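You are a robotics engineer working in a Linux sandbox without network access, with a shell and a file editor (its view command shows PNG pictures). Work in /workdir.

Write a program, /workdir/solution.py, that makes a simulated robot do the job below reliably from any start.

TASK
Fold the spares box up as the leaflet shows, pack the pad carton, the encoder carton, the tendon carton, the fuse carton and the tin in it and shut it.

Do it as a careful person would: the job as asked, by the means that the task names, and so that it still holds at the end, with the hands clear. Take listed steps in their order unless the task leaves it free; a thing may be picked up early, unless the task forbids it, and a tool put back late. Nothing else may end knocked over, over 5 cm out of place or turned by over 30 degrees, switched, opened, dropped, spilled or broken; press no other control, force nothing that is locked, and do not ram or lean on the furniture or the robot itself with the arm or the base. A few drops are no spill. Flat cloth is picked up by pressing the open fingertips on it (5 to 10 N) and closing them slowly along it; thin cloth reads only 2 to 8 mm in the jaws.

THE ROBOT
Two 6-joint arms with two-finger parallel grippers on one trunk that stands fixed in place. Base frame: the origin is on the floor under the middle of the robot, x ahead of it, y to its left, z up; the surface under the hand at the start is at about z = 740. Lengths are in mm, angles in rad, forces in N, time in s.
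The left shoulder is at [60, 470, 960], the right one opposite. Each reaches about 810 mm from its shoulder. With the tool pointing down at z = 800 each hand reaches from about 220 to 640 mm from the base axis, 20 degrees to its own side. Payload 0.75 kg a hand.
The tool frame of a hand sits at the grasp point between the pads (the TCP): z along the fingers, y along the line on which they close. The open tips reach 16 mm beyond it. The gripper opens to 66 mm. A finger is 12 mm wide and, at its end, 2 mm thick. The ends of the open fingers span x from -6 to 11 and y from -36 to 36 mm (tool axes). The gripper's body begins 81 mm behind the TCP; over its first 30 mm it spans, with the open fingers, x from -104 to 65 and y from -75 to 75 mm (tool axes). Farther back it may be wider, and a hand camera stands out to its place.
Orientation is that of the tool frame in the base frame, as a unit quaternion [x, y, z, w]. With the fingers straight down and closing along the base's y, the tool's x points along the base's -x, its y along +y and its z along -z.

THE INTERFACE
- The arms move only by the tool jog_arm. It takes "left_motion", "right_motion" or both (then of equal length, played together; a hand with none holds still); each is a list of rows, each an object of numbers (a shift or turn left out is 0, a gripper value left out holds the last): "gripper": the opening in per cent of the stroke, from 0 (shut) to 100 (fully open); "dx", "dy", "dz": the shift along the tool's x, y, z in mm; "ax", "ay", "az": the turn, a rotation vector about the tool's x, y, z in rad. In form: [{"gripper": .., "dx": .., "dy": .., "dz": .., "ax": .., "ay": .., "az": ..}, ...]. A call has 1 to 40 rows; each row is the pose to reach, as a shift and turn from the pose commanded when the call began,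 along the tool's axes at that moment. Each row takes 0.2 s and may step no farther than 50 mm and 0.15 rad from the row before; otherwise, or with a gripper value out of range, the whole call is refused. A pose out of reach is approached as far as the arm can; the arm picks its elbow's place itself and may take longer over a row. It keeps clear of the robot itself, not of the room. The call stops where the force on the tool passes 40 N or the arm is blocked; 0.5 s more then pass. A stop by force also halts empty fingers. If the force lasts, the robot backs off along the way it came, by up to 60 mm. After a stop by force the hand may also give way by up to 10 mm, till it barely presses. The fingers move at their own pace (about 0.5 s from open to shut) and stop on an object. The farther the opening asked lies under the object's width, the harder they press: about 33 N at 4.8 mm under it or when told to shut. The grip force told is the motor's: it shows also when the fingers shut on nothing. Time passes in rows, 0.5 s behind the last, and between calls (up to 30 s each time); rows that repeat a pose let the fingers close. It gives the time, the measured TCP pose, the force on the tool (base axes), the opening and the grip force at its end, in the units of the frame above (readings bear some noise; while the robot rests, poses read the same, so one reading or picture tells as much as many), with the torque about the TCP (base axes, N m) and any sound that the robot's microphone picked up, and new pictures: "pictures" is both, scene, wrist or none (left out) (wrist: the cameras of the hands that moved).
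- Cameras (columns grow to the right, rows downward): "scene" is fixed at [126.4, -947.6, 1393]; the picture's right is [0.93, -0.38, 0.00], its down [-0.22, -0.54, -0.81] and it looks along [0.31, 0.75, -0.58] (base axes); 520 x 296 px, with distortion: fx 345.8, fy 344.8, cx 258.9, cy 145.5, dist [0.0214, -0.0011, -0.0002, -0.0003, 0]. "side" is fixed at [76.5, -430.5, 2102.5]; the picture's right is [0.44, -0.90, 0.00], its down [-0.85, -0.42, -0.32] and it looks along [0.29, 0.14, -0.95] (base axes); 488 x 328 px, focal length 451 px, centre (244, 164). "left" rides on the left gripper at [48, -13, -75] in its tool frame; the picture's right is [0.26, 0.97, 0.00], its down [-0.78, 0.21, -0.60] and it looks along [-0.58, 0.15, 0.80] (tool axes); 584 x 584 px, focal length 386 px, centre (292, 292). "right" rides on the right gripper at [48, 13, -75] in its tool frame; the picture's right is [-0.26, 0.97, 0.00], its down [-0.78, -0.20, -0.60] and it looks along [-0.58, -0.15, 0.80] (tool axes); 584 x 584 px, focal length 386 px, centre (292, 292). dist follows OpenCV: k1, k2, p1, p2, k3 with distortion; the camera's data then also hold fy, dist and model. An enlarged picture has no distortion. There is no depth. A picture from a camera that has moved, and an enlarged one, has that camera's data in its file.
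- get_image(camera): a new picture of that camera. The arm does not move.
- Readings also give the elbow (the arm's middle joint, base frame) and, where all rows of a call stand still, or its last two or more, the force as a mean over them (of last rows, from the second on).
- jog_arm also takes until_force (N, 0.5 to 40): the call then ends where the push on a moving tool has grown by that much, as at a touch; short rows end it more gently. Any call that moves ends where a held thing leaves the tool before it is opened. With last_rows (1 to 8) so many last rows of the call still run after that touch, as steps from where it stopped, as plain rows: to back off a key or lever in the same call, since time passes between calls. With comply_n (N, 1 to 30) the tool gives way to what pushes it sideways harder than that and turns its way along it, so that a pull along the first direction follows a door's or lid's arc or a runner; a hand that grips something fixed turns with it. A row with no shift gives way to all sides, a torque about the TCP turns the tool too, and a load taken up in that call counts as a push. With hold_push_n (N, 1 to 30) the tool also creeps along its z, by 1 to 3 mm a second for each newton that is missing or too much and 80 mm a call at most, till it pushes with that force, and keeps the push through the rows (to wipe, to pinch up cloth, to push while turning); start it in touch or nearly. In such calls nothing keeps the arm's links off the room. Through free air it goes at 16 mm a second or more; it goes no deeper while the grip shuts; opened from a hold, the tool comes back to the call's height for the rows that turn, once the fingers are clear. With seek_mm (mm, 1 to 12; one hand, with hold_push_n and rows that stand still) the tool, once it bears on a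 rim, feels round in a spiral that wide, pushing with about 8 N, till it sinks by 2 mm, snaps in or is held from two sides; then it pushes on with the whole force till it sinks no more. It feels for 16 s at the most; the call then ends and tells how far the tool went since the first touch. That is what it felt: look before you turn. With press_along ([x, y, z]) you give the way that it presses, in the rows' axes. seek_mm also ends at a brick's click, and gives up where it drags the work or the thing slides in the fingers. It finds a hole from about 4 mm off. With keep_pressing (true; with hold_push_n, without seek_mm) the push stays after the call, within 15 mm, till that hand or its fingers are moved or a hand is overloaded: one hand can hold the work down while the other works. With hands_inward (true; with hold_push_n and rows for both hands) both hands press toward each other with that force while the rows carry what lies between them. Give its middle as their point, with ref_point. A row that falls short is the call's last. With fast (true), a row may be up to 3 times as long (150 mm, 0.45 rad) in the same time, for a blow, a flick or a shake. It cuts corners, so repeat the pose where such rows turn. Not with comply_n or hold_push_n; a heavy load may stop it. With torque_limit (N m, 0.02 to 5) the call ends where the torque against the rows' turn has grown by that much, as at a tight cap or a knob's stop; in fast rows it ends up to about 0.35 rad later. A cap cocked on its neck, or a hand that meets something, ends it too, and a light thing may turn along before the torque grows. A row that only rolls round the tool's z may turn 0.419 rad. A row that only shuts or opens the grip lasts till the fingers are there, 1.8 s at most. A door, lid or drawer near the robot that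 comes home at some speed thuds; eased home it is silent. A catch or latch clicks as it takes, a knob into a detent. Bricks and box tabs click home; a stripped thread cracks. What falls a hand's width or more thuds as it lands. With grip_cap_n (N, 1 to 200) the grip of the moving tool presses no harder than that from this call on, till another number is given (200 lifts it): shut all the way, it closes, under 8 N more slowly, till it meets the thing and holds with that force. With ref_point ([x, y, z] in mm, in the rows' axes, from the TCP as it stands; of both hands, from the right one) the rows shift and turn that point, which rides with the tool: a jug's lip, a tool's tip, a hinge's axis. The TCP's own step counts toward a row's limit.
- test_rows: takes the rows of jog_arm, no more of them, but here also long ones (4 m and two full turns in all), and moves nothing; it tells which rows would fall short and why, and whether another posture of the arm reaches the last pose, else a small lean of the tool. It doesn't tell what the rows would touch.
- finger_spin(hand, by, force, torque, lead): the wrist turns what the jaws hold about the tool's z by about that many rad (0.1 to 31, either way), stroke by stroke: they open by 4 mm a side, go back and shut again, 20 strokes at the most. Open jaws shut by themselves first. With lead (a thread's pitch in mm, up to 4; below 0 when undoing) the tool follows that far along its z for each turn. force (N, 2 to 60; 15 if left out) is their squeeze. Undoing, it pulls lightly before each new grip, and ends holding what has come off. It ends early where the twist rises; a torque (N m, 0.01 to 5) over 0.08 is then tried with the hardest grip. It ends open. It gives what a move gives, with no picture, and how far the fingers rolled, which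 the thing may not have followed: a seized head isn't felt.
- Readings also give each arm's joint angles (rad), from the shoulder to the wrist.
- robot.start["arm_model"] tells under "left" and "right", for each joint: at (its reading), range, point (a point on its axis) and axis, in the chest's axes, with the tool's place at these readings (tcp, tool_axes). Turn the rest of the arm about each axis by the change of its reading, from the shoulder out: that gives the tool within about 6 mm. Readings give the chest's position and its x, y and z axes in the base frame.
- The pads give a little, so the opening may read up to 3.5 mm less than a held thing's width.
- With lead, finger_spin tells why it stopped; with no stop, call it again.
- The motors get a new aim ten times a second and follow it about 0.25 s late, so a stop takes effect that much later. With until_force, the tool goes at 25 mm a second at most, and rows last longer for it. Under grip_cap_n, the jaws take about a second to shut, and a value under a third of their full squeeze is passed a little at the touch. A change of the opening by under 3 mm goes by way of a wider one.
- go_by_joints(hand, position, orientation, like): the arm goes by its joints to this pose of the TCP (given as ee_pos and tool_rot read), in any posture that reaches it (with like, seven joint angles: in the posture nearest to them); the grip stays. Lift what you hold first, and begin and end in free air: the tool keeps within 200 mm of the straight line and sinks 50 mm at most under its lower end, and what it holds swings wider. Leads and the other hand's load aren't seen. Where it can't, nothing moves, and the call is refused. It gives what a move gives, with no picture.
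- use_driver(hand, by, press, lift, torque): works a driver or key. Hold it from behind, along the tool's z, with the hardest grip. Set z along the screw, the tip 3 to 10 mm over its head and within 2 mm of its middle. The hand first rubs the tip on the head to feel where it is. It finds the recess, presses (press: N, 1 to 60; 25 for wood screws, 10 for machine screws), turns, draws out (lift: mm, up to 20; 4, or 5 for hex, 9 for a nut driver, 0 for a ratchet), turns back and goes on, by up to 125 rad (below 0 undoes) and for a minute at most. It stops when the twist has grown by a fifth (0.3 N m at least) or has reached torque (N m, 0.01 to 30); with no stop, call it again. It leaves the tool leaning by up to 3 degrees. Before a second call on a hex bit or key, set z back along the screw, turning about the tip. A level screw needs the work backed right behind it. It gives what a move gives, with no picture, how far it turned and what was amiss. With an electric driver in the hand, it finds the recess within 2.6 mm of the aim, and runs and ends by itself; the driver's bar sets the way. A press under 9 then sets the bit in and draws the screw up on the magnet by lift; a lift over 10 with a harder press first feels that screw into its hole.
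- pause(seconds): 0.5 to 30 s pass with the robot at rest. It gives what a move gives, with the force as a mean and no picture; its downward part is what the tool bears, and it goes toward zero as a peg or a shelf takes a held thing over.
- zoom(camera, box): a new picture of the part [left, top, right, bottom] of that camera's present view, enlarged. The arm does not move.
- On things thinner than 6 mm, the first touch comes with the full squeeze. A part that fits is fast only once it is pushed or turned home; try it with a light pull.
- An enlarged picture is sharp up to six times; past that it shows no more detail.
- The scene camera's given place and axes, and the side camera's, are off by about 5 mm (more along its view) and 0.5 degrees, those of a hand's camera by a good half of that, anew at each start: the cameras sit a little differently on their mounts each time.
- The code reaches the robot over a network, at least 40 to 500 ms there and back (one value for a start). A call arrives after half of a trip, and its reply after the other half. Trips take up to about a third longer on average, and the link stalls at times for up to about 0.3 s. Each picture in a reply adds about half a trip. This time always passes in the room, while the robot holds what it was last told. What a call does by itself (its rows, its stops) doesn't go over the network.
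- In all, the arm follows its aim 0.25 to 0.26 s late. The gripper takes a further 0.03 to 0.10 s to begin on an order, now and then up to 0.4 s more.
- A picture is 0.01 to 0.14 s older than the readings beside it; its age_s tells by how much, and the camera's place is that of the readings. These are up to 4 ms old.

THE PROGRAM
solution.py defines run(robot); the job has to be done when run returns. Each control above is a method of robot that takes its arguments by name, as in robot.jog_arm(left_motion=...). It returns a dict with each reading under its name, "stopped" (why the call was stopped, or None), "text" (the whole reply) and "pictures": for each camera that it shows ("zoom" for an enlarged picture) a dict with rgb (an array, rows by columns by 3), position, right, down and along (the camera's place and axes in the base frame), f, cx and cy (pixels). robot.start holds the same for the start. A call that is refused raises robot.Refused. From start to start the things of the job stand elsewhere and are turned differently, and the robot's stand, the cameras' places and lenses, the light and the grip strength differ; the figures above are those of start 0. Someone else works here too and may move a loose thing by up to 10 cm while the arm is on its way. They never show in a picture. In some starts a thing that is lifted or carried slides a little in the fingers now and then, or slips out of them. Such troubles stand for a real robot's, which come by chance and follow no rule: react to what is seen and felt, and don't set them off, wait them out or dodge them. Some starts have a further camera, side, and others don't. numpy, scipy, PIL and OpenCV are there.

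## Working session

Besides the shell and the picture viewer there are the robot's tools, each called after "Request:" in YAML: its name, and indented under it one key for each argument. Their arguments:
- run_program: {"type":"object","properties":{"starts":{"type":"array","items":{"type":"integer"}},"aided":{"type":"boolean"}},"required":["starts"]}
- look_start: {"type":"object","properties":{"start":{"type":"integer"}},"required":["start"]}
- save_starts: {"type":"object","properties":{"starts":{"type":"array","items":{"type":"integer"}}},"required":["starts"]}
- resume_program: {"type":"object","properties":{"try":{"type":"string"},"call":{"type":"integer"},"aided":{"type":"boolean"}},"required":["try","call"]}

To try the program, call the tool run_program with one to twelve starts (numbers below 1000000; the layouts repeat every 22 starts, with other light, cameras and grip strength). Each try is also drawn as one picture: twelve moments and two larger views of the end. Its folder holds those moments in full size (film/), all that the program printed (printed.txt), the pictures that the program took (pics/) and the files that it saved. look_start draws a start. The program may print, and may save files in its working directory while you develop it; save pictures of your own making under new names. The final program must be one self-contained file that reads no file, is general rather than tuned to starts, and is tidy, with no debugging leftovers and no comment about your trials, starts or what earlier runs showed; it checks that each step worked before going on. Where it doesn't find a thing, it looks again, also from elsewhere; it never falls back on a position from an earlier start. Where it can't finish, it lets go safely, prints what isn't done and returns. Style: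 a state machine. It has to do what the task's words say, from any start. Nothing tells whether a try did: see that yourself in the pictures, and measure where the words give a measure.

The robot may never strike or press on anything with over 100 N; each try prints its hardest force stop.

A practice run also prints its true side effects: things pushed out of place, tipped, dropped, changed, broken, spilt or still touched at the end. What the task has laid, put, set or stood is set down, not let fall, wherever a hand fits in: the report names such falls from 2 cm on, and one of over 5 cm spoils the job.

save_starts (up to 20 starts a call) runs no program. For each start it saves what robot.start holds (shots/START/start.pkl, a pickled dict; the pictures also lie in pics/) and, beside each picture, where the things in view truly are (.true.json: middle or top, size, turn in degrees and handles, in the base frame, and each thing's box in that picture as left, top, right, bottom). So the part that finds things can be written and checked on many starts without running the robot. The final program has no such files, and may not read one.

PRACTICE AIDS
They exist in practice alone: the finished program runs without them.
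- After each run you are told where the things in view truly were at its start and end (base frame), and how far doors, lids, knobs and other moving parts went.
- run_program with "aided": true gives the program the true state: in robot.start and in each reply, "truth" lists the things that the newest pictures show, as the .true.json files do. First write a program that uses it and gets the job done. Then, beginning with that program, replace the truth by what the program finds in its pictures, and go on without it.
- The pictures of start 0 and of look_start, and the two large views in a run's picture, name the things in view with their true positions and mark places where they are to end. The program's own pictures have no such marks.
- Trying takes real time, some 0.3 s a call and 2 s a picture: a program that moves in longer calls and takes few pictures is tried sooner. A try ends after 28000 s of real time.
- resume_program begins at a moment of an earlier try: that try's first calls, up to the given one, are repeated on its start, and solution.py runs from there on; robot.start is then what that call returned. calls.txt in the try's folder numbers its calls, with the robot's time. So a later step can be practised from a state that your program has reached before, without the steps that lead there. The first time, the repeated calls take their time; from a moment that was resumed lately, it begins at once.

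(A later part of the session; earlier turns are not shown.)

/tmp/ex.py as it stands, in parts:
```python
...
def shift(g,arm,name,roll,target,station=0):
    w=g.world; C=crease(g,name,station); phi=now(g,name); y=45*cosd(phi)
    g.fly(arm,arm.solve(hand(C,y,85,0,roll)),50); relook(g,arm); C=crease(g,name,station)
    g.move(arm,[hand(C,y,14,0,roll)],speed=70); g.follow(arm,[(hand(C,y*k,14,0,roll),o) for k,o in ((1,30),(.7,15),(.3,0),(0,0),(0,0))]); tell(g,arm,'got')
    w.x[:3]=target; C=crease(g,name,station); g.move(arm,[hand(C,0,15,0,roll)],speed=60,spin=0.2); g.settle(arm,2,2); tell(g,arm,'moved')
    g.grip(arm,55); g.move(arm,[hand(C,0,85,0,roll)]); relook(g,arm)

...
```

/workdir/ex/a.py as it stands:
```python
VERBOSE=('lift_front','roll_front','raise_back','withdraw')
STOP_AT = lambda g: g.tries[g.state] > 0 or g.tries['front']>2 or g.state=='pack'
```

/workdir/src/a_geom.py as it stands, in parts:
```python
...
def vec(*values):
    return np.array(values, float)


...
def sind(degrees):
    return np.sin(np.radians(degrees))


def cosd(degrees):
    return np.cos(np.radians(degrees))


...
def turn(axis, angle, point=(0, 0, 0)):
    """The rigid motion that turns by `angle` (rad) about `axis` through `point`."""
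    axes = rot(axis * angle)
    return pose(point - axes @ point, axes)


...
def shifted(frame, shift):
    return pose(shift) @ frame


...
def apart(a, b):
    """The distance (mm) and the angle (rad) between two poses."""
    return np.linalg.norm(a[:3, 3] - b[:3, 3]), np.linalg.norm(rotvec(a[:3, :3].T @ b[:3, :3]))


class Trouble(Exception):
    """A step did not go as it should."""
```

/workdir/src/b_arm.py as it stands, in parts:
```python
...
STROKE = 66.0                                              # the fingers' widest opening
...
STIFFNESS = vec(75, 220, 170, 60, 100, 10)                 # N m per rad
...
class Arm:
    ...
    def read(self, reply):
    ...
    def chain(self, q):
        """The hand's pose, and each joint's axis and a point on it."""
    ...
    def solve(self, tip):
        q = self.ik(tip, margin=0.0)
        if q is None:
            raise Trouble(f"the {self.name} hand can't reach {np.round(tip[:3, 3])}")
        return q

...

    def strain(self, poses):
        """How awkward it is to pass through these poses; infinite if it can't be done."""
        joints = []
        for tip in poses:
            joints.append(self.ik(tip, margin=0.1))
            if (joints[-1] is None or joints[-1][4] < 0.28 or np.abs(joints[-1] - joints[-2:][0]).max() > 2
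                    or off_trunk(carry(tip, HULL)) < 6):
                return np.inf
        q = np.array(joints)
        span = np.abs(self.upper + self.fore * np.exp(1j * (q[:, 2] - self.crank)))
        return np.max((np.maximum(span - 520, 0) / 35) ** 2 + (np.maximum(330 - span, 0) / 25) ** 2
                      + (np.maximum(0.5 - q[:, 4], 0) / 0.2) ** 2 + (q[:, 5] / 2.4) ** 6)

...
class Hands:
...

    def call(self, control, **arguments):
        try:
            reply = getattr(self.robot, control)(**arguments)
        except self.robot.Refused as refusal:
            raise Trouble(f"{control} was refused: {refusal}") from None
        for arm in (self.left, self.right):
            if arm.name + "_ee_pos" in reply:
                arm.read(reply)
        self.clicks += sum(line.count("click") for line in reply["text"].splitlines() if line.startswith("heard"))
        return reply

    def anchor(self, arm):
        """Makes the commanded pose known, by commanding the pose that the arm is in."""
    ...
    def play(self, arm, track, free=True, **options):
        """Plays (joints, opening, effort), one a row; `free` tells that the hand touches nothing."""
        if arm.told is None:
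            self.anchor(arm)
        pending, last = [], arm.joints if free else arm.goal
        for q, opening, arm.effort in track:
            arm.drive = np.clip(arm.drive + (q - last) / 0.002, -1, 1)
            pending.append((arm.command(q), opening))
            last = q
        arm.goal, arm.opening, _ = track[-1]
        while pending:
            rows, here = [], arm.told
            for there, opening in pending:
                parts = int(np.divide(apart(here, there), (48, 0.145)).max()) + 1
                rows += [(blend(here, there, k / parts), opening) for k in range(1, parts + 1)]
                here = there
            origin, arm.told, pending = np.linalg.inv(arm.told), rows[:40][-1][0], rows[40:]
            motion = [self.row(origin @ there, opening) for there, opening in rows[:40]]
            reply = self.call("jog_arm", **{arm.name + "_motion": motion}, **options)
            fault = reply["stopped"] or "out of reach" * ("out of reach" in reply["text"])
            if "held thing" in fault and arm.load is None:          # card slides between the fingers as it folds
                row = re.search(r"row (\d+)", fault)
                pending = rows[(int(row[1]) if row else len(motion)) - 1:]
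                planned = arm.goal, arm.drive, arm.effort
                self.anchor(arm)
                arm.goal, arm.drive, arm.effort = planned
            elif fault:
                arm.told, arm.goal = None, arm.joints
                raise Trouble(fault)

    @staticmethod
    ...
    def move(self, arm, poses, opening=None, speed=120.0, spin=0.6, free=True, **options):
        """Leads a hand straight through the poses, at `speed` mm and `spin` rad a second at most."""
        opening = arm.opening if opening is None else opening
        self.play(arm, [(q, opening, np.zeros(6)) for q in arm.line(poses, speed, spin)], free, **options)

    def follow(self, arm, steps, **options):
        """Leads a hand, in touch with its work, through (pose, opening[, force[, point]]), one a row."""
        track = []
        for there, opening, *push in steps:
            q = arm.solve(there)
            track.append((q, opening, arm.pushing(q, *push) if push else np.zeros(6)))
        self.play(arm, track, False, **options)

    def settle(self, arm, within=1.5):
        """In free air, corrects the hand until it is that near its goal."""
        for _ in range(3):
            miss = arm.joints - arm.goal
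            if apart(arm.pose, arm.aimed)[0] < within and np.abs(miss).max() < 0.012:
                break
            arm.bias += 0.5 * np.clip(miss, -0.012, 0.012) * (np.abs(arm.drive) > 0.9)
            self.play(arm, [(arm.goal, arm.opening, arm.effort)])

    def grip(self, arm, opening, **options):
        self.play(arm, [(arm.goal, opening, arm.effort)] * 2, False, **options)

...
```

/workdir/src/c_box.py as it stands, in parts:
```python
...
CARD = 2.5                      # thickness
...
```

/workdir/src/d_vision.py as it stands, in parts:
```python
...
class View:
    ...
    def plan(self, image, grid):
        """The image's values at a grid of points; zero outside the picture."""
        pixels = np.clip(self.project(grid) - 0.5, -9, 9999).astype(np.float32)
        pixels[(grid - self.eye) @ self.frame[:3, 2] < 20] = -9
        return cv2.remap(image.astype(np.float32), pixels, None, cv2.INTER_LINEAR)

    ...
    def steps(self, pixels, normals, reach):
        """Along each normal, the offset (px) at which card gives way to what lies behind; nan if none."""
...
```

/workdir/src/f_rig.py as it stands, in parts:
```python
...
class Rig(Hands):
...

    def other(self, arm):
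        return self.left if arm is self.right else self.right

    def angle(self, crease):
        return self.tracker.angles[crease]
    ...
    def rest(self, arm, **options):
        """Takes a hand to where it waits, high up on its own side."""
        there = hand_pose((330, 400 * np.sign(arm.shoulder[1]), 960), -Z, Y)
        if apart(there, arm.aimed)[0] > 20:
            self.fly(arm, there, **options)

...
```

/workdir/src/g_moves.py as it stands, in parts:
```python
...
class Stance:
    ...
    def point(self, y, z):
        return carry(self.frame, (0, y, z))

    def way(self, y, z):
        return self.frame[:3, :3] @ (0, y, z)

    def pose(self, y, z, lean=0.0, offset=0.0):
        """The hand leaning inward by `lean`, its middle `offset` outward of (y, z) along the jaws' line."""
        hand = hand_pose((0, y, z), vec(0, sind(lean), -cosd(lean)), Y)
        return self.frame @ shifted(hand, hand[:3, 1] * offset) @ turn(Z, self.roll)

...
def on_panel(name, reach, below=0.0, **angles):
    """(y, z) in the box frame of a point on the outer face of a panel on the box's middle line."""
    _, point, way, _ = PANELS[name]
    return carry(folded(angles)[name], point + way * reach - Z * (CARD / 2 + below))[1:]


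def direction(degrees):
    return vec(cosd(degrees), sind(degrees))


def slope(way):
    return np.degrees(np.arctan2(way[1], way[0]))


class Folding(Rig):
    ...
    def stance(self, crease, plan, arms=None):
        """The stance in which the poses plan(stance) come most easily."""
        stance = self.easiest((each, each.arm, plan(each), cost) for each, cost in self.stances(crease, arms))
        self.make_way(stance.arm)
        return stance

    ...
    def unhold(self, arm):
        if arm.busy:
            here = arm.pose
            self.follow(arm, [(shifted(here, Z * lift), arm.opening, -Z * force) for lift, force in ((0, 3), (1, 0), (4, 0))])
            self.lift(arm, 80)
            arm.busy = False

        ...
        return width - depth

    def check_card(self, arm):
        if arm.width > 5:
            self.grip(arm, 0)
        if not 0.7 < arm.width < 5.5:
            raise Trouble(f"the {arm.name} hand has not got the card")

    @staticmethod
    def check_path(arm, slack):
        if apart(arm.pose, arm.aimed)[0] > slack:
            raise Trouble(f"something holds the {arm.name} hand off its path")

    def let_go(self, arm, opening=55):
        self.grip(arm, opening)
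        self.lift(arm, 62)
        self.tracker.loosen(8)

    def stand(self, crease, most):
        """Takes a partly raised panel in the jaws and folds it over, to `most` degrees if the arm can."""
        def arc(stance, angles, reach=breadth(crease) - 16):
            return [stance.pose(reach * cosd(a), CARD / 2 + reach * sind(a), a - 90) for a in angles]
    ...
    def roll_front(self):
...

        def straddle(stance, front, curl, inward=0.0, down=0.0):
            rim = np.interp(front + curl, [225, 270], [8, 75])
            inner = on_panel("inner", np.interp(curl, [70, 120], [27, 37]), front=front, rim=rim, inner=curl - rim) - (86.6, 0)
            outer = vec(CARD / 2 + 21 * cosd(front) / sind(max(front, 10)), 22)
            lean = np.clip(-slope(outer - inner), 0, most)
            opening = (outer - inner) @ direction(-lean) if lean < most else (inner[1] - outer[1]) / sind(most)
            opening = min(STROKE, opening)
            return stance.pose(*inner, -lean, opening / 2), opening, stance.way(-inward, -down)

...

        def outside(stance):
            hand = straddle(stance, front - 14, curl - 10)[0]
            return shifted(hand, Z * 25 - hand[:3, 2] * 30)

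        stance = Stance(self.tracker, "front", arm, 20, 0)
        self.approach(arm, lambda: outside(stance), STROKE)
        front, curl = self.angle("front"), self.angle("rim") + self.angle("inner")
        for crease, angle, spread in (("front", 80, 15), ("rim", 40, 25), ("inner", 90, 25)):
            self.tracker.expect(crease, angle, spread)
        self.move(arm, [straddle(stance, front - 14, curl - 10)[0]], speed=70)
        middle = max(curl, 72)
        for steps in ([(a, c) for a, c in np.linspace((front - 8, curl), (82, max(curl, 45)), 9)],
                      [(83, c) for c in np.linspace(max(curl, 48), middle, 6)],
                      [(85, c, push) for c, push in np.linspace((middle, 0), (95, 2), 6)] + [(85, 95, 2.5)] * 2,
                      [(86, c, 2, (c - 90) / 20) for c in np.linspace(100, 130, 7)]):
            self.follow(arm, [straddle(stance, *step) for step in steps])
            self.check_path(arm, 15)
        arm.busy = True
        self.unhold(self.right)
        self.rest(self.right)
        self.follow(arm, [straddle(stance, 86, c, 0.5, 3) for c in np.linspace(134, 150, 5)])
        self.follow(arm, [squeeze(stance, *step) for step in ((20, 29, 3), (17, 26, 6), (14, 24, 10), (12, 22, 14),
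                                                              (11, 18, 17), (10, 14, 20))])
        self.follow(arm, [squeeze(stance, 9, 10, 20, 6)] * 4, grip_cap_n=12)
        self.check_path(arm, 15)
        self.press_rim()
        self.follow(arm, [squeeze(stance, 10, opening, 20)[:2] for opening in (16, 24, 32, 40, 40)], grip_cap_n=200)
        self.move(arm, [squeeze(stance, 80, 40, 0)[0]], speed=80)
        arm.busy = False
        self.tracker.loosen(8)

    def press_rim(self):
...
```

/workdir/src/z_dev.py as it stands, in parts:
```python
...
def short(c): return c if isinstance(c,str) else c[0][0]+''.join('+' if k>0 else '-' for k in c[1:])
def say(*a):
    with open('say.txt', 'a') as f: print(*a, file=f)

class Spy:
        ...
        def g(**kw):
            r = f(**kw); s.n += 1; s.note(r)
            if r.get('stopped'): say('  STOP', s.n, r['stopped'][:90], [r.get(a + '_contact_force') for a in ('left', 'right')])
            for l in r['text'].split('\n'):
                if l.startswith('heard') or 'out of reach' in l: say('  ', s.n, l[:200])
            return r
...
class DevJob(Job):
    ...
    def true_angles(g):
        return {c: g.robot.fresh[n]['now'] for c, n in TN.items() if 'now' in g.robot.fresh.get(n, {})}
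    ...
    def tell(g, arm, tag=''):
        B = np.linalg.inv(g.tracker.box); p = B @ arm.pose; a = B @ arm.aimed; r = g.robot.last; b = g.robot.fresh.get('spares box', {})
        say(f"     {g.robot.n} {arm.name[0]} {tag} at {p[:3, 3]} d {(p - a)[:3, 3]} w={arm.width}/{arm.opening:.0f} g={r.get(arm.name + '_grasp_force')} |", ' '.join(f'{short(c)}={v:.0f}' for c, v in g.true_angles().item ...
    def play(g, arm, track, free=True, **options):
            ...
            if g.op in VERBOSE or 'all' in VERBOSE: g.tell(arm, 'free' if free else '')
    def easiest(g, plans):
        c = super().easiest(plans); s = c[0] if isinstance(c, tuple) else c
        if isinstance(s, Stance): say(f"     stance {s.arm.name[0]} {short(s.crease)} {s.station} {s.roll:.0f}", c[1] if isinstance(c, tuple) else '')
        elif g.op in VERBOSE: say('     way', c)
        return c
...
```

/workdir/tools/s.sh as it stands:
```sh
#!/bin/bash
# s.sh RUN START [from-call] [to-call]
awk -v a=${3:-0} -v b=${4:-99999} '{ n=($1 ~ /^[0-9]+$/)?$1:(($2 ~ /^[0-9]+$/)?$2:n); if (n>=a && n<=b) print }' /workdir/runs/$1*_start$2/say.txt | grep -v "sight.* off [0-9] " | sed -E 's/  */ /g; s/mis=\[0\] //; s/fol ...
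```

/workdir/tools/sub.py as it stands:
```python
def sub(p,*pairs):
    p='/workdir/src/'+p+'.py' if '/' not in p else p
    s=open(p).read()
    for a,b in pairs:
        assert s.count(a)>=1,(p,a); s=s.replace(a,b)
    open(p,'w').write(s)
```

Request:
resume_program:
  try: "069_start14"
  call: 362
  aided: true

```text
start 14: the program ran to its end; ended at 735 s after 24 calls; force stops 0; side effects: none; picture: runs/073_start14/film.png
truly, at the start (base frame, mm): spares box middle [352.0, -164.0, 741.0], turned -176.0 degrees; pad carton middle [352.0, 107.0, 749.0], turned 105.0 degrees; spares box inside top [352.0, -166.0, 743.0], turned -176.0 degrees; encoder carton middle [333.0, 206.0, 750.0], turned 29.0 degrees; tendon carton middle [562.0, 183.0, 749.0], turned -138.0 degrees; fuse carton middle [433.0, 133.0, 749.0], turned 119.0 degrees; tin middle [636.0, 120.0, 749.0], turned 178.0 degrees; spares box right side middle [245.0, -172.0, 741.0], turned to -0.0 degrees (shut 90.0, open 0.0); spares box front wall middle [343.0, -52.0, 741.0], turned to -0.0 degrees (shut 90.0, open 0.0); spares box right front ear middle [237.0, -60.0, 741.0], turned to -0.0 degrees (shut 90.0, open 0.0); spares box wall top middle [341.0, -23.0, 741.0], turned to -0.0 degrees (shut 90.0, open 0.0); spares box back wall middle [361.0, -276.0, 741.0], turned to -0.0 degrees (shut 90.0, open 0.0); spares box left side middle [459.0, -155.0, 741.0], turned to -0.0 degrees (shut 90.0, open 0.0); spares box inner wall middle [339.0, 5.0, 741.0], turned to -0.0 degrees (shut 90.0, open 0.0); spares box right back ear middle [254.0, -284.0, 741.0], turned to 0.0 degrees (shut 90.0, open 0.0); spares box left front ear middle [450.0, -43.0, 741.0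], turned to -0.0 degrees (shut 90.0, open 0.0)
truly, at the end (base frame, mm): spares box middle [355.0, -40.0, 742.0], turned -179.0 degrees; pad carton middle [450.0, 230.0, 749.0], turned 102.0 degrees; spares box inside top [355.0, -41.0, 743.0], turned -179.0 degrees; encoder carton middle [359.0, 249.0, 750.0], turned 9.0 degrees; tendon carton middle [562.0, 183.0, 749.0], turned -138.0 degrees; fuse carton middle [526.0, 249.0, 749.0], turned 131.0 degrees; tin middle [636.0, 120.0, 749.0], turned 178.0 degrees; spares box inner wall middle [354.0, 82.0, 811.0], turned to 41.7 degrees (shut 90.0, open 0.0); spares box wall top middle [354.0, 82.0, 784.0], turned to 0.9 degrees (shut 90.0, open 0.0); spares box left front ear middle [411.0, 47.0, 772.0], turned to 85.3 degrees (shut 90.0, open 0.0); spares box front wall middle [354.0, 63.0, 761.0], turned to 50.5 degrees (shut 90.0, open 0.0); spares box right front ear middle [297.0, 45.0, 772.0], turned to 86.2 degrees (shut 90.0, open 0.0); spares box left side middle [441.0, -38.0, 767.0], turned to 80.0 degrees (shut 90.0, open 0.0); spares box right side middle [269.0, -41.0, 767.0], turned to 79.8 degrees (shut 90.0, open 0.0); spares box lid flap middle [359.0, -361.0, 742.0], turned to 0.0 degrees (shut 90.0, open 0.0); spares box left back ear middle [414.0, -124.0, 772.0], turned to 85.4 degrees (shut 90.0, open 0.0)
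truly, parts that move: spares box right side turns from 90 (shut) to 0 (open) degrees: -0 at the start, -0 to 79.8 on the way, 79.8 at the end; spares box front wall turns from 90 (shut) to 0 (open) degrees: -0 at the start, -0 to 92.6 on the way, 50.5 at the end; spares box right front ear turns from 90 (shut) to 0 (open) degrees: -0 at the start, -0 to 104 on the way, 86.2 at the end; spares box wall top turns from 90 (shut) to 0 (open) degrees: -0 at the start, -0 to 11.7 on the way, 0.9 at the end; spares box back wall turns from 90 (shut) to 0 (open) degrees: -0 at the start, -0 to 0.1 on the way, -0 at the end; spares box left side turns from 90 (shut) to 0 (open) degrees: -0 at the start, -0 to 80 on the way, 80 at the end; spares box inner wall turns from 90 (shut) to 0 (open) degrees: -0 at the start, -0 to 82 on the way, 41.7 at the end; spares box right back ear turns from 90 (shut) to 0 (open) degrees: 0 at the start, 0 to 85.8 on the way, 85.7 at the end
Trouble with the front wall: something holds the left hand off its path.
```

```bash
cd /workdir; tools/s.sh 073 14
```

```text
362 t=675 front roll_front
 363 l free at [19.5 190.7 82.7] d [-0.5 0.9 1.8] w=65.9/66 g=0.1 | s+=80 s-=80 inner=32 front=41 [354, -39]
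 364 look l mis=[675] box [354.6 -39.3 0.5] err [0.6 -0.3 -0.5] front=40 inner=35(32) s+=81 s-=81
 365 l free at [20.4 168.6 36.9] d [0.4 0.2 2.2] w=65.9/66 g=0 | s+=80 s-=80 inner=32 front=41 [354, -39]
 366 l at [22.9 102. 58.4] d [2.9 0.7 1.2] w=65.8/66 g=0 | s+=80 s-=80 inner=42 rim=4 front=79 [354, -39]
 367 l at [23.1 90.6 52.3] d [3.1 -0.8 4.7] w=66.2/66 g=0.2 | s-=80 inner=53 rim=7 front=82 [354, -39]
 368 l at [23.1 73.4 50.5] d [3.1 -3.7 9.4] w=52.5/53 g=0.4 | s-=80 inner=57 rim=9 front=91 e++=91 e-+=91 [354, -39]
 369 l at [24.4 69. 45.1] d [4.4 -5.2 15.] w=35.6/34 g=6.6 | s-=80 inner=82 rim=12 front=93 e++=105 e-+=104 [354, -40]
 TROUBLE 369 roll_front something holds the left hand off its path
369 t=690 front withdraw
 370 l at [28.1 64.6 54.1] d [3.7 -4.4 9.1] w=65.6/66 g=0 | s+=80 s-=80 inner=67 rim=7 front=91 e++=92 [355, -40]
 371 l free at [22. 114.1 160.1] d [-1.4 2.8 1.4] w=65.6/66 g=0 | s+=80 s-=80 inner=42 [354, -40]
 372 r at [3.6 -36.4 2.4] d [1.2 1.4 0.2] w=0/0 g=24.4 | s+=80 s-=80 inner=42 [356, -39]
 373 r free at [5.2 -59.9 125.9] d [2.3 0.9 1.9] w=0/0 g=24.6 | s+=80 s-=80 inner=42 front=50 [355, -40]
 374 l free at [-22.1 437. 223.4] d [-1.4 -2.5 3.4] w=65.6/66 g=0.2 | s+=80 s-=80 inner=42 front=50 [355, -40]
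 375 r free at [-26.9 -361.8 220.5] d [0.9 -1.3 0.5] w=0/0 g=24.5 | inner=42 [355, -40]
375 t=703 front survey
 381 look srl mis=[747, 108, 36] box [359.3 -37.2 0.8] err [4.3 2.8 -0.2] front=50 inner=47~4(42) s+=80 e++=95(85) s-=83 e--=91
 382 look l mis=[63] box [359.3 -37.2 0.8] err [4.3 2.8 -0.2] front=50 inner=47~3(42) s+=80 e++=95(85) s-=83 e--=91
 384 look l box [359.3 -37.5 0.8] err [4.3 2.5 -0.2] front=50 inner=47~3(42) s+=80 e++=94(85) s-=83(80) e--=92(86)
 386 look l box [359.3 -37.8 0.8] err [4.3 2.2 -0.2] front=50 inner=47~3(42) s+=80 e++=93(85) s-=83(80) e--=93
END 386 front t=734 real=74 cpu=9 box [359.3 -37.8 0.8] err [4.3 2.2 -0.2] front=50 inner=47~3(42) s+=80 e++=93(85) s-=83(80) e--=93
```

```bash
cd /workdir; python3 - <<'E'
exec(open('/workdir/tools/sub.py').read())
sub('b_arm',("""    def strain(self, poses):""","""    def resisting(self, shift):
        \"\"\"The force that would make the hand give way by this shift.\"\"\"
        tip, axes, pivots = self.chain(self.goal)
        levers = np.cross(axes, tip[:3, 3] - pivots)
        return np.linalg.solve(levers.T @ (levers * 1e-3 / STIFFNESS[:, None]), shift)

    def strain(self, poses):"""),
("""    def settle(self, arm, within=1.5):""","""    def steer(self, arm, steps, most, force=np.zeros(3), **options):
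        \"\"\"Leads a hand through (pose, opening), pushing with what it takes, up to `most` N; gives that force.\"\"\"
        for i in range(0, len(steps), 2):
            self.follow(arm, [(there, opening, force) for there, opening in steps[i:i + 2]], **options)
            miss = (arm.aimed - arm.pose)[:3, 3]
            if np.linalg.norm(miss) > 16:
                raise Trouble(f"something holds the {arm.name} hand off its path")
            force = force + 0.6 * arm.resisting(miss)
            force = force * min(1, most / np.linalg.norm(force))
        return force

    def settle(self, arm, within=1.5):"""))
s=open('/workdir/src/g_moves.py').read()
a=s.index("        def straddle(stance"); b=s.index("        def outside(stance):")
s=s[:a]+'''        def straddle(stance, front, curl):
            rim = np.interp(front + curl, [225, 270], [8, 75])
            inner = on_panel("inner", np.interp(curl, [50, 100], [32, 37]), front=front, rim=rim, inner=curl - rim) - (86.6, 0)
            outer = vec(CARD / 2 + 23 * cosd(front) / sind(max(front, 10)), 24)
            lean = np.clip(-slope(outer - inner), 0, most)
            opening = min(STROKE, (outer - inner) @ direction(-lean) if lean < most else (inner[1] - outer[1]) / sind(most))
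            return stance.pose(*inner, -lean, opening / 2), opening

        def squeeze(stance, z, opening, pitch, told=None):
            hand = turn(stance.way(1, 0), np.radians(pitch), stance.point(0, z)) @ stance.pose(CARD / 2 - opening / 2, z)
            return hand, opening if told is None else told, -Z * 2

'''+s[b:]
a=s.index("        middle = max(curl, 72)"); b=s.index("        self.follow(arm, [squeeze(stance, *step) for step")
s=s[:a]+'''        curl = min(max(curl, 42), 100)
        self.follow(arm, [straddle(stance, a, curl) for a in np.linspace(front - 8, 80, 9)])
        force = self.steer(arm, [straddle(stance, np.interp(c, [40, 70, 115, 130], [80, 84, 85, 88]), c)
                                 for c in np.r_[np.arange(curl + 4, 110, 6), np.arange(110, 131, 4)]], 7)
        arm.busy = True
        self.unhold(self.right)
        self.rest(self.right)
        self.steer(arm, [straddle(stance, 89, c) for c in np.linspace(134, 150, 4)], 6, force * (0.3, 0.3, 1))
'''+s[b:]
open('/workdir/src/g_moves.py','w').write(s)
sub('g_moves',("""        self.check_path(arm, 15)
""",""),("""    @staticmethod
    def check_path(arm, slack):
        if apart(arm.pose, arm.aimed)[0] > slack:
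            raise Trouble(f"something holds the {arm.name} hand off its path")

""",""))
sub('z_dev',("""    def easiest(g, plans):""","""    def follow(g, arm, steps, **options):
        if g.op in VERBOSE and len(steps[-1]) > 2 and len(steps) < 3: say('        F', np.linalg.inv(g.tracker.box)[:3, :3] @ steps[-1][2])
        super().follow(arm, steps, **options)
    def easiest(g, plans):"""))
E
./b ex/a.py 069_start14 362
```

```text
2274 lines
```

Request:
resume_program:
  try: "069_start14"
  call: 362
  aided: true

```text
start 14: the program ran to its end; ended at 801 s after 80 calls; force stops 0; side effects: none; picture: runs/074_start14/film.png
truly, at the start (base frame, mm): spares box middle [352.0, -164.0, 741.0], turned -176.0 degrees; pad carton middle [352.0, 107.0, 749.0], turned 105.0 degrees; spares box inside top [352.0, -166.0, 743.0], turned -176.0 degrees; encoder carton middle [333.0, 206.0, 750.0], turned 29.0 degrees; tendon carton middle [562.0, 183.0, 749.0], turned -138.0 degrees; fuse carton middle [433.0, 133.0, 749.0], turned 119.0 degrees; tin middle [636.0, 120.0, 749.0], turned 178.0 degrees; spares box right side middle [245.0, -172.0, 741.0], turned to -0.0 degrees (shut 90.0, open 0.0); spares box front wall middle [343.0, -52.0, 741.0], turned to -0.0 degrees (shut 90.0, open 0.0); spares box right front ear middle [237.0, -60.0, 741.0], turned to -0.0 degrees (shut 90.0, open 0.0); spares box wall top middle [341.0, -23.0, 741.0], turned to -0.0 degrees (shut 90.0, open 0.0); spares box back wall middle [361.0, -276.0, 741.0], turned to -0.0 degrees (shut 90.0, open 0.0); spares box left side middle [459.0, -155.0, 741.0], turned to -0.0 degrees (shut 90.0, open 0.0); spares box inner wall middle [339.0, 5.0, 741.0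], turned to -0.0 degrees (shut 90.0, open 0.0); spares box right back ear middle [254.0, -284.0, 741.0], turned to 0.0 degrees (shut 90.0, open 0.0); spares box left front ear middle [450.0, -43.0, 741.0], turned to -0.0 degrees (shut 90.0, open 0.0)
truly, at the end (base frame, mm): spares box middle [291.0, -112.0, 741.0], turned -169.0 degrees; pad carton middle [450.0, 230.0, 749.0], turned 102.0 degrees; spares box inside top [291.0, -114.0, 743.0], turned -169.0 degrees; encoder carton middle [359.0, 249.0, 750.0], turned 9.0 degrees; tendon carton middle [562.0, 183.0, 749.0], turned -138.0 degrees; fuse carton middle [526.0, 249.0, 749.0], turned 131.0 degrees; tin middle [636.0, 120.0, 749.0], turned 178.0 degrees; spares box inner wall middle [272.0, -20.0, 796.0], turned to 72.5 degrees (shut 90.0, open 0.0); spares box right side middle [207.0, -129.0, 767.0], turned to 80.1 degrees (shut 90.0, open 0.0); spares box right front ear middle [218.0, -40.0, 772.0], turned to 85.6 degrees (shut 90.0, open 0.0); spares box wall top middle [268.0, 4.0, 785.0], turned to 37.6 degrees (shut 90.0, open 0.0); spares box right back ear middle [251.0, -207.0, 772.0], turned to 85.1 degrees (shut 90.0, open 0.0); spares box front wall middle [271.0, -12.0, 762.0], turned to 51.7 degrees (shut 90.0, open 0.0); spares box left front ear middle [329.0, -17.0, 771.0], turned to 85.4 degrees (shut 90.0, open 0.0); spares box left side middle [374.0, -95.0, 767.0], turned to 82.5 degrees (shut 90.0, open 0.0); spares box left back ear middle [364.0, -185.0, 770.0], turned to 84.7 degrees (shut 90.0, open 0.0)
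truly, parts that move: spares box right side turns from 90 (shut) to 0 (open) degrees: -0 at the start, -0 to 88.2 on the way, 80.1 at the end; spares box front wall turns from 90 (shut) to 0 (open) degrees: -0 at the start, -0 to 90.5 on the way, 51.7 at the end; spares box right front ear turns from 90 (shut) to 0 (open) degrees: -0 at the start, -0 to 90.6 on the way, 85.6 at the end; spares box wall top turns from 90 (shut) to 0 (open) degrees: -0 at the start, -0 to 68 on the way, 37.6 at the end; spares box back wall turns from 90 (shut) to 0 (open) degrees: -0 at the start, -0 to 0.1 on the way, 0.1 at the end; spares box left side turns from 90 (shut) to 0 (open) degrees: -0 at the start, -0 to 88.2 on the way, 82.5 at the end; spares box inner wall turns from 90 (shut) to 0 (open) degrees: -0 at the start, -0 to 126.1 on the way, 72.5 at the end; spares box right back ear turns from 90 (shut) to 0 (open) degrees: 0 at the start, 0 to 85.8 on the way, 85.1 at the end
Trouble with the front wall: the box does not look as it should.
```

```bash
cd /workdir; tools/s.sh 074 14
```

```text
362 t=675 front roll_front
 363 l free at [21.7 194.2 87.7] d [1.7 0.4 3.8] w=65.9/66 g=0.1 | s+=80 s-=80 inner=32 front=41 [354, -39]
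 364 look l mis=[684] box [354.4 -39.1 0.5] err [0.4 -0.1 -0.5] front=40 inner=35(32) s+=81 s-=81
 365 l free at [20.6 172. 39.9] d [0.6 -0.6 2.3] w=65.9/66 g=0 | s+=80 s-=80 inner=32 front=41 [354, -39]
 366 l at [23.3 104. 63.9] d [3.3 1.3 1.5] w=65.8/66 g=0 | s+=80 s-=80 inner=41 rim=4 front=76 [354, -39]
 F [0. 0. 0.]
 367 l at [23.5 97. 62.2] d [3.5 1.3 3.3] w=66.1/66 g=0.1 | s+=80 s-=80 inner=44 rim=5 front=79 [354, -39]
 F [0.4 -1.6 -2.]
 368 l at [23.4 89.6 56.3] d [3.4 1.5 2.2] w=65.7/66 g=0.6 | s-=80 inner=54 rim=7 front=80 [354, -39]
 F [0.6 -2.8 -3.3]
 369 l at [22.9 82.9 49.8] d [2.9 0.5 1.8] w=65.8/66 g=0.7 | s-=80 inner=62 rim=10 front=82 [354, -39]
 F [0.3 -3. -3.8]
 370 l at [22.2 78.6 44.1] d [2.2 3. -0.2] w=56.7/57 g=0.8 | s-=80 inner=76 rim=12 front=80 [354, -39]
 F [0.7 -4.7 -4.7]
 STOP 371 stopped in row 2 (left hand): the held thing left the tool; the commanded pose is now the [[-1.8, 1.2, 1.5], [-3.6, -4.9, 1.4]]
 373 l at [21.9 68.5 41.5] d [1.9 -3.5 1.] w=49.6/49 g=0.8 | s-=79 inner=80 rim=10 front=88 [354, -40]
 F [-1.6 -0.8 -2.3]
 374 l at [17.4 70.2 40.2] d [-2.6 -2.1 3.] w=45.1/44 g=4.6 | s+=80 inner=92 rim=10 front=83 [350, -46]
 F [-0.3 -2. -4.4]
 375 l at [17.5 68.1 41.1] d [-2.5 -4.5 6.5] w=41.1/40 g=3.8 | s+=80 inner=94 rim=10 front=85 e++=91 e-+=91 [350, -45]
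 F [1.1 -2.6 -6.4]
 STOP 376 stopped in row 2 (left hand): the held thing left the tool; the commanded pose is now the [[-3.5, 3, 0.7], [-3, -2.8, 0.8]]
 377 l at [15.6 72.1 29.7] d [-4.4 -0.8 -2.1] w=36.6/36 g=0.5 | s+=84 inner=116 rim=10 front=90 [349, -40]
 F [1.8 -2.6 -5.9]
 378 l at [18.6 73. 32.6] d [-1.4 -0.2 2.1] w=33.9/34 g=1.9 | s+=84 inner=115 rim=8 front=89 [351, -39]
 379 r at [12.1 -24.4 23.9] d [10. 12.8 17.3] w=0/0 g=24.3 | s+=84 inner=115 rim=8 front=89 [351, -39]
 380 r free at [10.6 -27.4 107.3] d [8.5 9.8 20.7] w=0/0 g=23.8 | s+=84 s-=84 inner=115 rim=8 front=89 [351, -39]
 381 r free at [-24.4 -357. 227.] d [3.1 3.7 7.] w=0/0 g=24 | s+=84 s-=84 inner=115 rim=8 front=89 [352, -39]
 F [0.7 -0.9 -5.9]
 382 l at [19.2 74.5 31.9] d [-0.8 0.1 3.8] w=27/29 g=4.4 | s+=84 s-=84 inner=122 rim=11 front=90 [352, -39]
 F [1.4 -2. -5.5]
 383 l at [20.4 74.5 30.8] d [0.4 -1.7 5.2] w=26.1/24 g=9.2 | s+=85 s-=85 inner=123 rim=15 front=90 [353, -39]
 384 l at [23.3 73.5 28.5] d [3.3 -7.4 18.5] w=19.6/14 g=23.5 | s+=86 s-=86 inner=126 rim=27 front=90 [355, -43]
 385 l at [23.4 76. 26.] d [3.4 -6.9 17.] w=14.9/6 g=9.9 | s+=87 s-=87 inner=123 rim=41 front=90 [355, -43]
 way (-55, 21, -1.5707963267948966)
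 386 r free at [-69.5 90. 132.4] d [3. 9. 25.4] w=0/0 g=24.7 | s+=88 s-=88 inner=121 rim=56 front=90 [355, -43]
 387 r free at [-47.9 89.1 90.7] d [7.1 8.1 22.7] w=0/0 g=24 | s+=88 s-=88 inner=120 rim=59 front=90 [355, -43]
 388 r free at [-51.3 88.5 85.6] d [3.7 7.5 17.6] w=0/0 g=24.9 | s+=88 s-=88 inner=120 rim=59 front=90 [355, -43]
 389 r free at [-52.4 87.3 80.] d [2.6 6.3 12.] w=0/0 g=24.1 | s+=88 s-=88 inner=120 rim=60 front=90 [355, -43]
 390 r free at [-54.6 85. 72.9] d [0.4 4. 4.9] w=0/0 g=24.5 | s+=88 s-=88 inner=120 rim=60 front=90 [355, -43]
 391 r at [-53.6 84.7 61.3] d [1.4 3.7 4.3] w=0/0 g=23.6 | s+=88 s-=88 inner=119 rim=60 front=90 [355, -43]
 392 r at [-54.8 81.8 53.4] d [0.2 0.8 -0.6] w=0/0 g=24.2 | s+=88 s-=88 inner=119 rim=60 front=90 [355, -43]
 393 r at [-54.8 81.7 53.2] d [0.2 0.7 -0.8] w=0/0 g=24.2 | s+=88 s-=88 inner=119 rim=61 front=90 [355, -43]
 394 r at [-54.6 81.6 52.9] d [0.4 0.6 -1.1] w=0/0 g=24.6 | s+=88 s-=88 inner=118 rim=62 front=90 [355, -43]
 395 r at [-53.7 86.6 72.9] d [1.3 5.6 6.9] w=0/0 g=24 | s+=88 s-=88 inner=117 rim=62 front=90 [355, -43]
 396 r free at [-54.5 83. 73.8] d [0.5 5. 5.8] w=0/0 g=24.2 | s+=88 s-=88 inner=117 rim=62 front=90 [355, -43]
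 397 r free at [-53.5 80.5 71.3] d [1.5 2.5 3.3] w=0/0 g=24.5 | s+=88 s-=88 inner=117 rim=62 front=90 [355, -43]
 398 r free at [-53.8 80.2 70.8] d [1.2 2.2 2.8] w=0/0 g=23.7 | s+=88 s-=88 inner=117 rim=62 front=90 [355, -43]
 399 r free at [-54.4 76.8 68.6] d [0.6 -1.2 0.6] w=0/0 g=24.1 | s+=88 s-=88 inner=117 rim=62 front=90 [355, -43]
 400 r at [-53.7 77.4 58.2] d [1.3 -0.6 1.2] w=0/0 g=24.6 | s+=88 s-=88 inner=117 rim=62 front=90 [355, -43]
 401 r at [-54.5 77. 53.1] d [0.5 -1. -0.9] w=0/0 g=23.9 | s+=88 s-=88 inner=117 rim=62 front=90 [355, -43]
 402 r at [-54.4 77. 53.] d [0.6 -1. -1.] w=0/0 g=24 | s+=88 s-=88 inner=117 rim=63 front=90 [355, -43]
 403 r at [-54.3 76.5 52.9] d [0.7 -1.5 -1.1] w=0/0 g=24.6 | s+=88 s-=88 inner=115 rim=64 front=90 [355, -43]
 404 r at [-54.1 81.1 66.5] d [0.9 3.1 0.5] w=0/0 g=24.3 | s+=88 s-=88 inner=115 rim=65 front=90 [355, -43]
 405 r free at [-52.6 86.2 70.5] d [2.4 2.2 2.5] w=0/0 g=24.5 | s+=88 s-=88 inner=115 rim=65 front=90 [355, -43]
 406 r free at [-55.5 79.5 63.] d [-0.5 -4.5 -5.] w=0/0 g=24.4 | s+=88 s-=88 inner=115 rim=65 front=90 [355, -43]
 407 r free at [-56.9 82.8 65.4] d [-1.9 -1.2 -2.6] w=0/0 g=23.6 | s+=88 s-=88 inner=115 rim=65 front=90 [355, -43]
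 408 r free at [-55. 86. 71.5] d [-0. 2. 3.5] w=0/0 g=24.2 | s+=88 s-=88 inner=115 rim=65 front=90 [355, -43]
 409 r at [-54.5 84.9 60.2] d [0.5 0.9 3.2] w=0/0 g=24.4 | s+=88 s-=88 inner=115 rim=65 front=90 [355, -43]
 410 r at [-55.1 82.9 52.8] d [-0.1 -1.1 -1.2] w=0/0 g=24.1 | s+=88 s-=88 inner=115 rim=65 front=90 [355, -43]
 411 r at [-55. 83. 52.6] d [0. -1. -1.4] w=0/0 g=24.5 | s+=88 s-=88 inner=115 rim=65 front=90 [355, -43]
 412 r at [-55. 82.8 52.5] d [0. -1.2 -1.5] w=0/0 g=23.7 | s+=88 s-=88 inner=114 rim=66 front=90 [355, -43]
 413 r at [-53.9 87.9 71.] d [1.1 3.9 5.] w=0/0 g=23.9 | s+=88 s-=88 inner=114 rim=66 front=90 [355, -44]
 414 r free at [-53.6 77.8 72.1] d [1.4 2.8 4.1] w=0/0 g=24.3 | s+=88 s-=88 inner=114 rim=66 front=90 [355, -44]
 415 r free at [-54. 76.6 70.6] d [1. 1.6 2.6] w=0/0 g=24.4 | s+=88 s-=88 inner=114 rim=66 front=90 [355, -44]
 416 r free at [-54. 75.8 69.4] d [1. 0.8 1.4] w=0/0 g=24.9 | s+=88 s-=88 inner=114 rim=66 front=90 [355, -44]
 417 r free at [-54.8 73.8 68.1] d [0.2 -1.2 0.1] w=0/0 g=24.1 | s+=88 s-=88 inner=114 rim=66 front=90 [355, -44]
 418 r at [-54.3 74.6 58.6] d [0.7 -0.4 1.6] w=0/0 g=24.2 | s+=88 s-=88 inner=114 rim=66 front=90 [355, -44]
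 419 r at [-54.8 72.4 52.8] d [0.2 -2.6 -1.2] w=0/0 g=24.1 | s+=88 s-=88 inner=114 rim=66 front=90 [355, -44]
 420 r at [-54.6 72.9 52.7] d [0.4 -2.1 -1.3] w=0/0 g=24.4 | s+=88 s-=88 inner=113 rim=67 front=90 [355, -44, 742] 1
 421 r at [-54.6 72.7 52.6] d [0.4 -2.3 -1.4] w=0/0 g=24.7 | s+=88 s-=88 inner=112 rim=68 front=90 [355, -44, 742] 1
 422 r at [-55.2 75.5 66.3] d [-0.2 0.5 0.3] w=0/0 g=24.4 | s+=88 s-=88 inner=112 rim=68 front=90 [355, -44]
 423 r free at [-76.2 82.2 109.5] d [-2.2 1.2 -0.5] w=0/0 g=24.1 | s+=88 s-=88 inner=112 rim=68 front=90 [355, -44]
 424 r free at [-31.8 -356.3 209.5] d [-4.3 4.4 -10.5] w=0/0 g=24.7 | s+=88 s-=88 inner=112 rim=68 front=90 [356, -44]
 425 l at [25.6 61.4 24.2] d [5.6 -6.4 14.2] w=40.4/40 g=1 | s+=87 s-=87 inner=91 rim=46 front=86 [357, -47]
 426 l free at [22.5 64.2 88.6] d [2.5 -3.6 8.6] w=38.4/40 g=4.7 | s+=87 s-=87 inner=98 rim=41 front=87 [362, -43, 801] 17
 428 look l mis=[4086] box [302.6 -67.6 -0.5] err [11.6 44.4 -11.5] front=100(52) rim=42~23(38) inner=90~25(72) s+=82 s-=81
428 t=764 front withdraw
 429 l free at [-22.6 437.1 224.8] d [-2. -2.2 4.8] w=39.6/40 g=0.1 | s-=80 [291, -112]
429 t=768 front survey
 435 look srl mis=[0, 891, 0] box [294.7 -111.8 11.6] err [3.7 0.2 0.6] front=46(52) rim=54~3(38) inner=60~3(72) s+=84 s-=81
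 438 look r box [294.8 -111.9 11.5] err [3.8 0.1 0.5] front=49(52) rim=58(38) inner=55(72) s+=84 s-=81
 439 look r box [294.8 -112. 11.5] err [3.8 0. 0.5] front=49(52) rim=58(38) inner=55(72) s+=84(82) s-=81 e-+=92~4(86)
 441 look r box [294.8 -112. 11.5] err [3.8 0. 0.5] front=49(52) rim=59(38) inner=53(72) s+=84(82) s-=81 e-+=93~4(86)
END 441 front t=801 real=230 cpu=11 box [294.8 -112. 11.5] err [3.8 0. 0.5] front=49(52) rim=59(38) inner=53(72) s+=84(82) s-=81 e-+=93~4(86)
```

```bash
cd /workdir; python3 - <<'E'
exec(open('/workdir/tools/sub.py').read())
sub('b_arm',("""                planned = arm.goal, arm.drive, arm.effort
                self.anchor(arm)
                arm.goal, arm.drive, arm.effort = planned
            elif fault:
                arm.told, arm.goal = None, arm.joints
                raise Trouble(fault)
""","""                self.resume(self.other(arm))
                self.resume(arm)
            elif fault:
                for each in (self.left, self.right):                # a stop resets the commands of both
                    each.told, each.goal = None, each.joints
                raise Trouble(fault)

    def resume(self, arm):
        \"\"\"After a stop, takes up the plan that the arm had.\"\"\"
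        planned = arm.goal, arm.drive, arm.effort
        self.anchor(arm)
        arm.goal, arm.drive, arm.effort = planned
        if arm.busy:
            self.grip(arm, arm.opening)
"""),
("""    def call(self, control""","""    def other(self, arm):
        return self.left if arm is self.right else self.right

    def call(self, control"""))
sub('b_arm',("""                self.resume(self.other(arm))
                self.resume(arm)
""","""                self.reanchor(self.other(arm))
                if self.other(arm).busy:
                    self.grip(self.other(arm), self.other(arm).opening)
                self.reanchor(arm)
"""),("""    def resume(self, arm):
        \"\"\"After a stop, takes up the plan that the arm had.\"\"\"""","""    def reanchor(self, arm):
        \"\"\"Anchors an arm after a stop, keeping its plan.\"\"\""""),("""        if arm.busy:
            self.grip(arm, arm.opening)
""",""))
sub('f_rig',("""    def other(self, arm):
        return self.left if arm is self.right else self.right

""",""))
sub('g_moves',("""        self.follow(arm, [squeeze(stance, 9, 10, 20, 6)] * 4, grip_cap_n=12)
        self.press_rim()
        self.follow(arm, [squeeze(stance, 10, opening, 20)[:2] for opening in (16, 24, 32, 40, 40)], grip_cap_n=200)
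        self.move(arm, [squeeze(stance, 80, 40, 0)[0]], speed=80)
""","""        self.follow(arm, [squeeze(stance, 9, 10, 20, 7)] * 5, grip_cap_n=20)
        self.grip(arm, 7, grip_cap_n=5)
        self.press_rim()
        self.follow(arm, [squeeze(stance, 14, opening, 20)[:2] for opening in (16, 26, 38, 52, 66, 66)], grip_cap_n=200)
        self.move(arm, [squeeze(stance, 45, 66, 10)[0], shifted(squeeze(stance, 110, 66, 0)[0], stance.way(30, 0))], speed=80)
"""))
sub('z_dev',("""{arm.name[0]} {tag} at""","""{arm.name[0]} {tag} {f'[other w={g.other(arm).width} g={r.get(g.other(arm).name + "_grasp_force")}]' if g.other(arm).busy and g.other(arm).width > 1 else ''} at"""),
("f'{short(c)}={v:.0f}' for c, v in g.true_angles()","f'{short(c)}={v:.1f}' if c in ('front', 'rim', 'inner') else f'{short(c)}={v:.0f}' for c, v in g.true_angles()"))
E
python3 --version; ./b ex/a.py 069_start14 362
```

```text
Python 3.13.15
2283 lines
```

Request:
resume_program:
  try: "069_start14"
  call: 362
  aided: true

```text
start 14: the program ran to its end; ended at 752 s after 44 calls; force stops 0; side effects: none; picture: runs/075_start14/film.png
truly, at the start (base frame, mm): spares box middle [352.0, -164.0, 741.0], turned -176.0 degrees; pad carton middle [352.0, 107.0, 749.0], turned 105.0 degrees; spares box inside top [352.0, -166.0, 743.0], turned -176.0 degrees; encoder carton middle [333.0, 206.0, 750.0], turned 29.0 degrees; tendon carton middle [562.0, 183.0, 749.0], turned -138.0 degrees; fuse carton middle [433.0, 133.0, 749.0], turned 119.0 degrees; tin middle [636.0, 120.0, 749.0], turned 178.0 degrees; spares box right side middle [245.0, -172.0, 741.0], turned to -0.0 degrees (shut 90.0, open 0.0); spares box front wall middle [343.0, -52.0, 741.0], turned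 to -0.0 degrees (shut 90.0, open 0.0); spares box right front ear middle [237.0, -60.0, 741.0], turned to -0.0 degrees (shut 90.0, open 0.0); spares box wall top middle [341.0, -23.0, 741.0], turned to -0.0 degrees (shut 90.0, open 0.0); spares box back wall middle [361.0, -276.0, 741.0], turned to -0.0 degrees (shut 90.0, open 0.0); spares box left side middle [459.0, -155.0, 741.0], turned to -0.0 degrees (shut 90.0, open 0.0); spares box inner wall middle [339.0, 5.0, 741.0], turned to -0.0 degrees (shut 90.0, open 0.0); spares box right back ear middle [254.0, -284.0, 741.0], turned to 0.0 degrees (shut 90.0, open 0.0); spares box left front ear middle [450.0, -43.0, 741.0], turned to -0.0 degrees (shut 90.0, open 0.0)
truly, at the end (base frame, mm): spares box middle [356.0, -38.0, 742.0], turned -179.0 degrees; pad carton middle [450.0, 230.0, 749.0], turned 102.0 degrees; spares box inside top [357.0, -40.0, 743.0], turned -179.0 degrees; encoder carton middle [359.0, 249.0, 750.0], turned 9.0 degrees; tendon carton middle [562.0, 183.0, 749.0], turned -138.0 degrees; fuse carton middle [526.0, 249.0, 749.0], turned 131.0 degrees; tin middle [636.0, 120.0, 749.0], turned 178.0 degrees; spares box lid flap middle [363.0, -360.0, 742.0], turned to 0.0 degrees (shut 90.0, open 0.0); spares box lid middle [361.0, -258.0, 741.0], turned to 0.1 degrees (shut 90.0, open 0.0); spares box right lid wing middle [264.0, -263.0, 742.0], turned to 0.1 degrees (shut 90.0, open 0.0); spares box left lid wing middle [457.0, -259.0, 742.0], turned to 0.9 degrees (shut 90.0, open 0.0); spares box back wall middle [359.0, -151.0, 742.0], turned to -0.2 degrees (shut 90.0, open 0.0); spares box right back ear middle [305.0, -125.0, 768.0], turned to 85.5 degrees (shut 90.0, open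 0.0); tennis ball middle [449.0, -665.0, 777.0], turned -67.0 degrees; spares box left back ear middle [412.0, -123.0, 768.0], turned to 85.2 degrees (shut 90.0, open 0.0); small white tray middle [449.0, -665.0, 751.0], turned -67.0 degrees
truly, parts that move: spares box right side turns from 90 (shut) to 0 (open) degrees: -0 at the start, -0 to 88.8 on the way, 88.8 at the end; spares box front wall turns from 90 (shut) to 0 (open) degrees: -0 at the start, -0 to 90.7 on the way, 89.6 at the end; spares box right front ear turns from 90 (shut) to 0 (open) degrees: -0 at the start, -0 to 98.3 on the way, 89.6 at the end; spares box wall top turns from 90 (shut) to 0 (open) degrees: -0 at the start, -0 to 80.1 on the way, 78.7 at the end; spares box back wall turns from 90 (shut) to 0 (open) degrees: -0 at the start, -0.2 to 0.1 on the way, -0.2 at the end; spares box left side turns from 90 (shut) to 0 (open) degrees: -0 at the start, -0 to 88.8 on the way, 88.8 at the end; spares box inner wall turns from 90 (shut) to 0 (open) degrees: -0 at the start, -0 to 124.3 on the way, 100.3 at the end; spares box right back ear turns from 90 (shut) to 0 (open) degrees: 0 at the start, 0 to 85.8 on the way, 85.5 at the end
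Trouble with the front wall: the left hand can't reach [374.  16. 754.].
```

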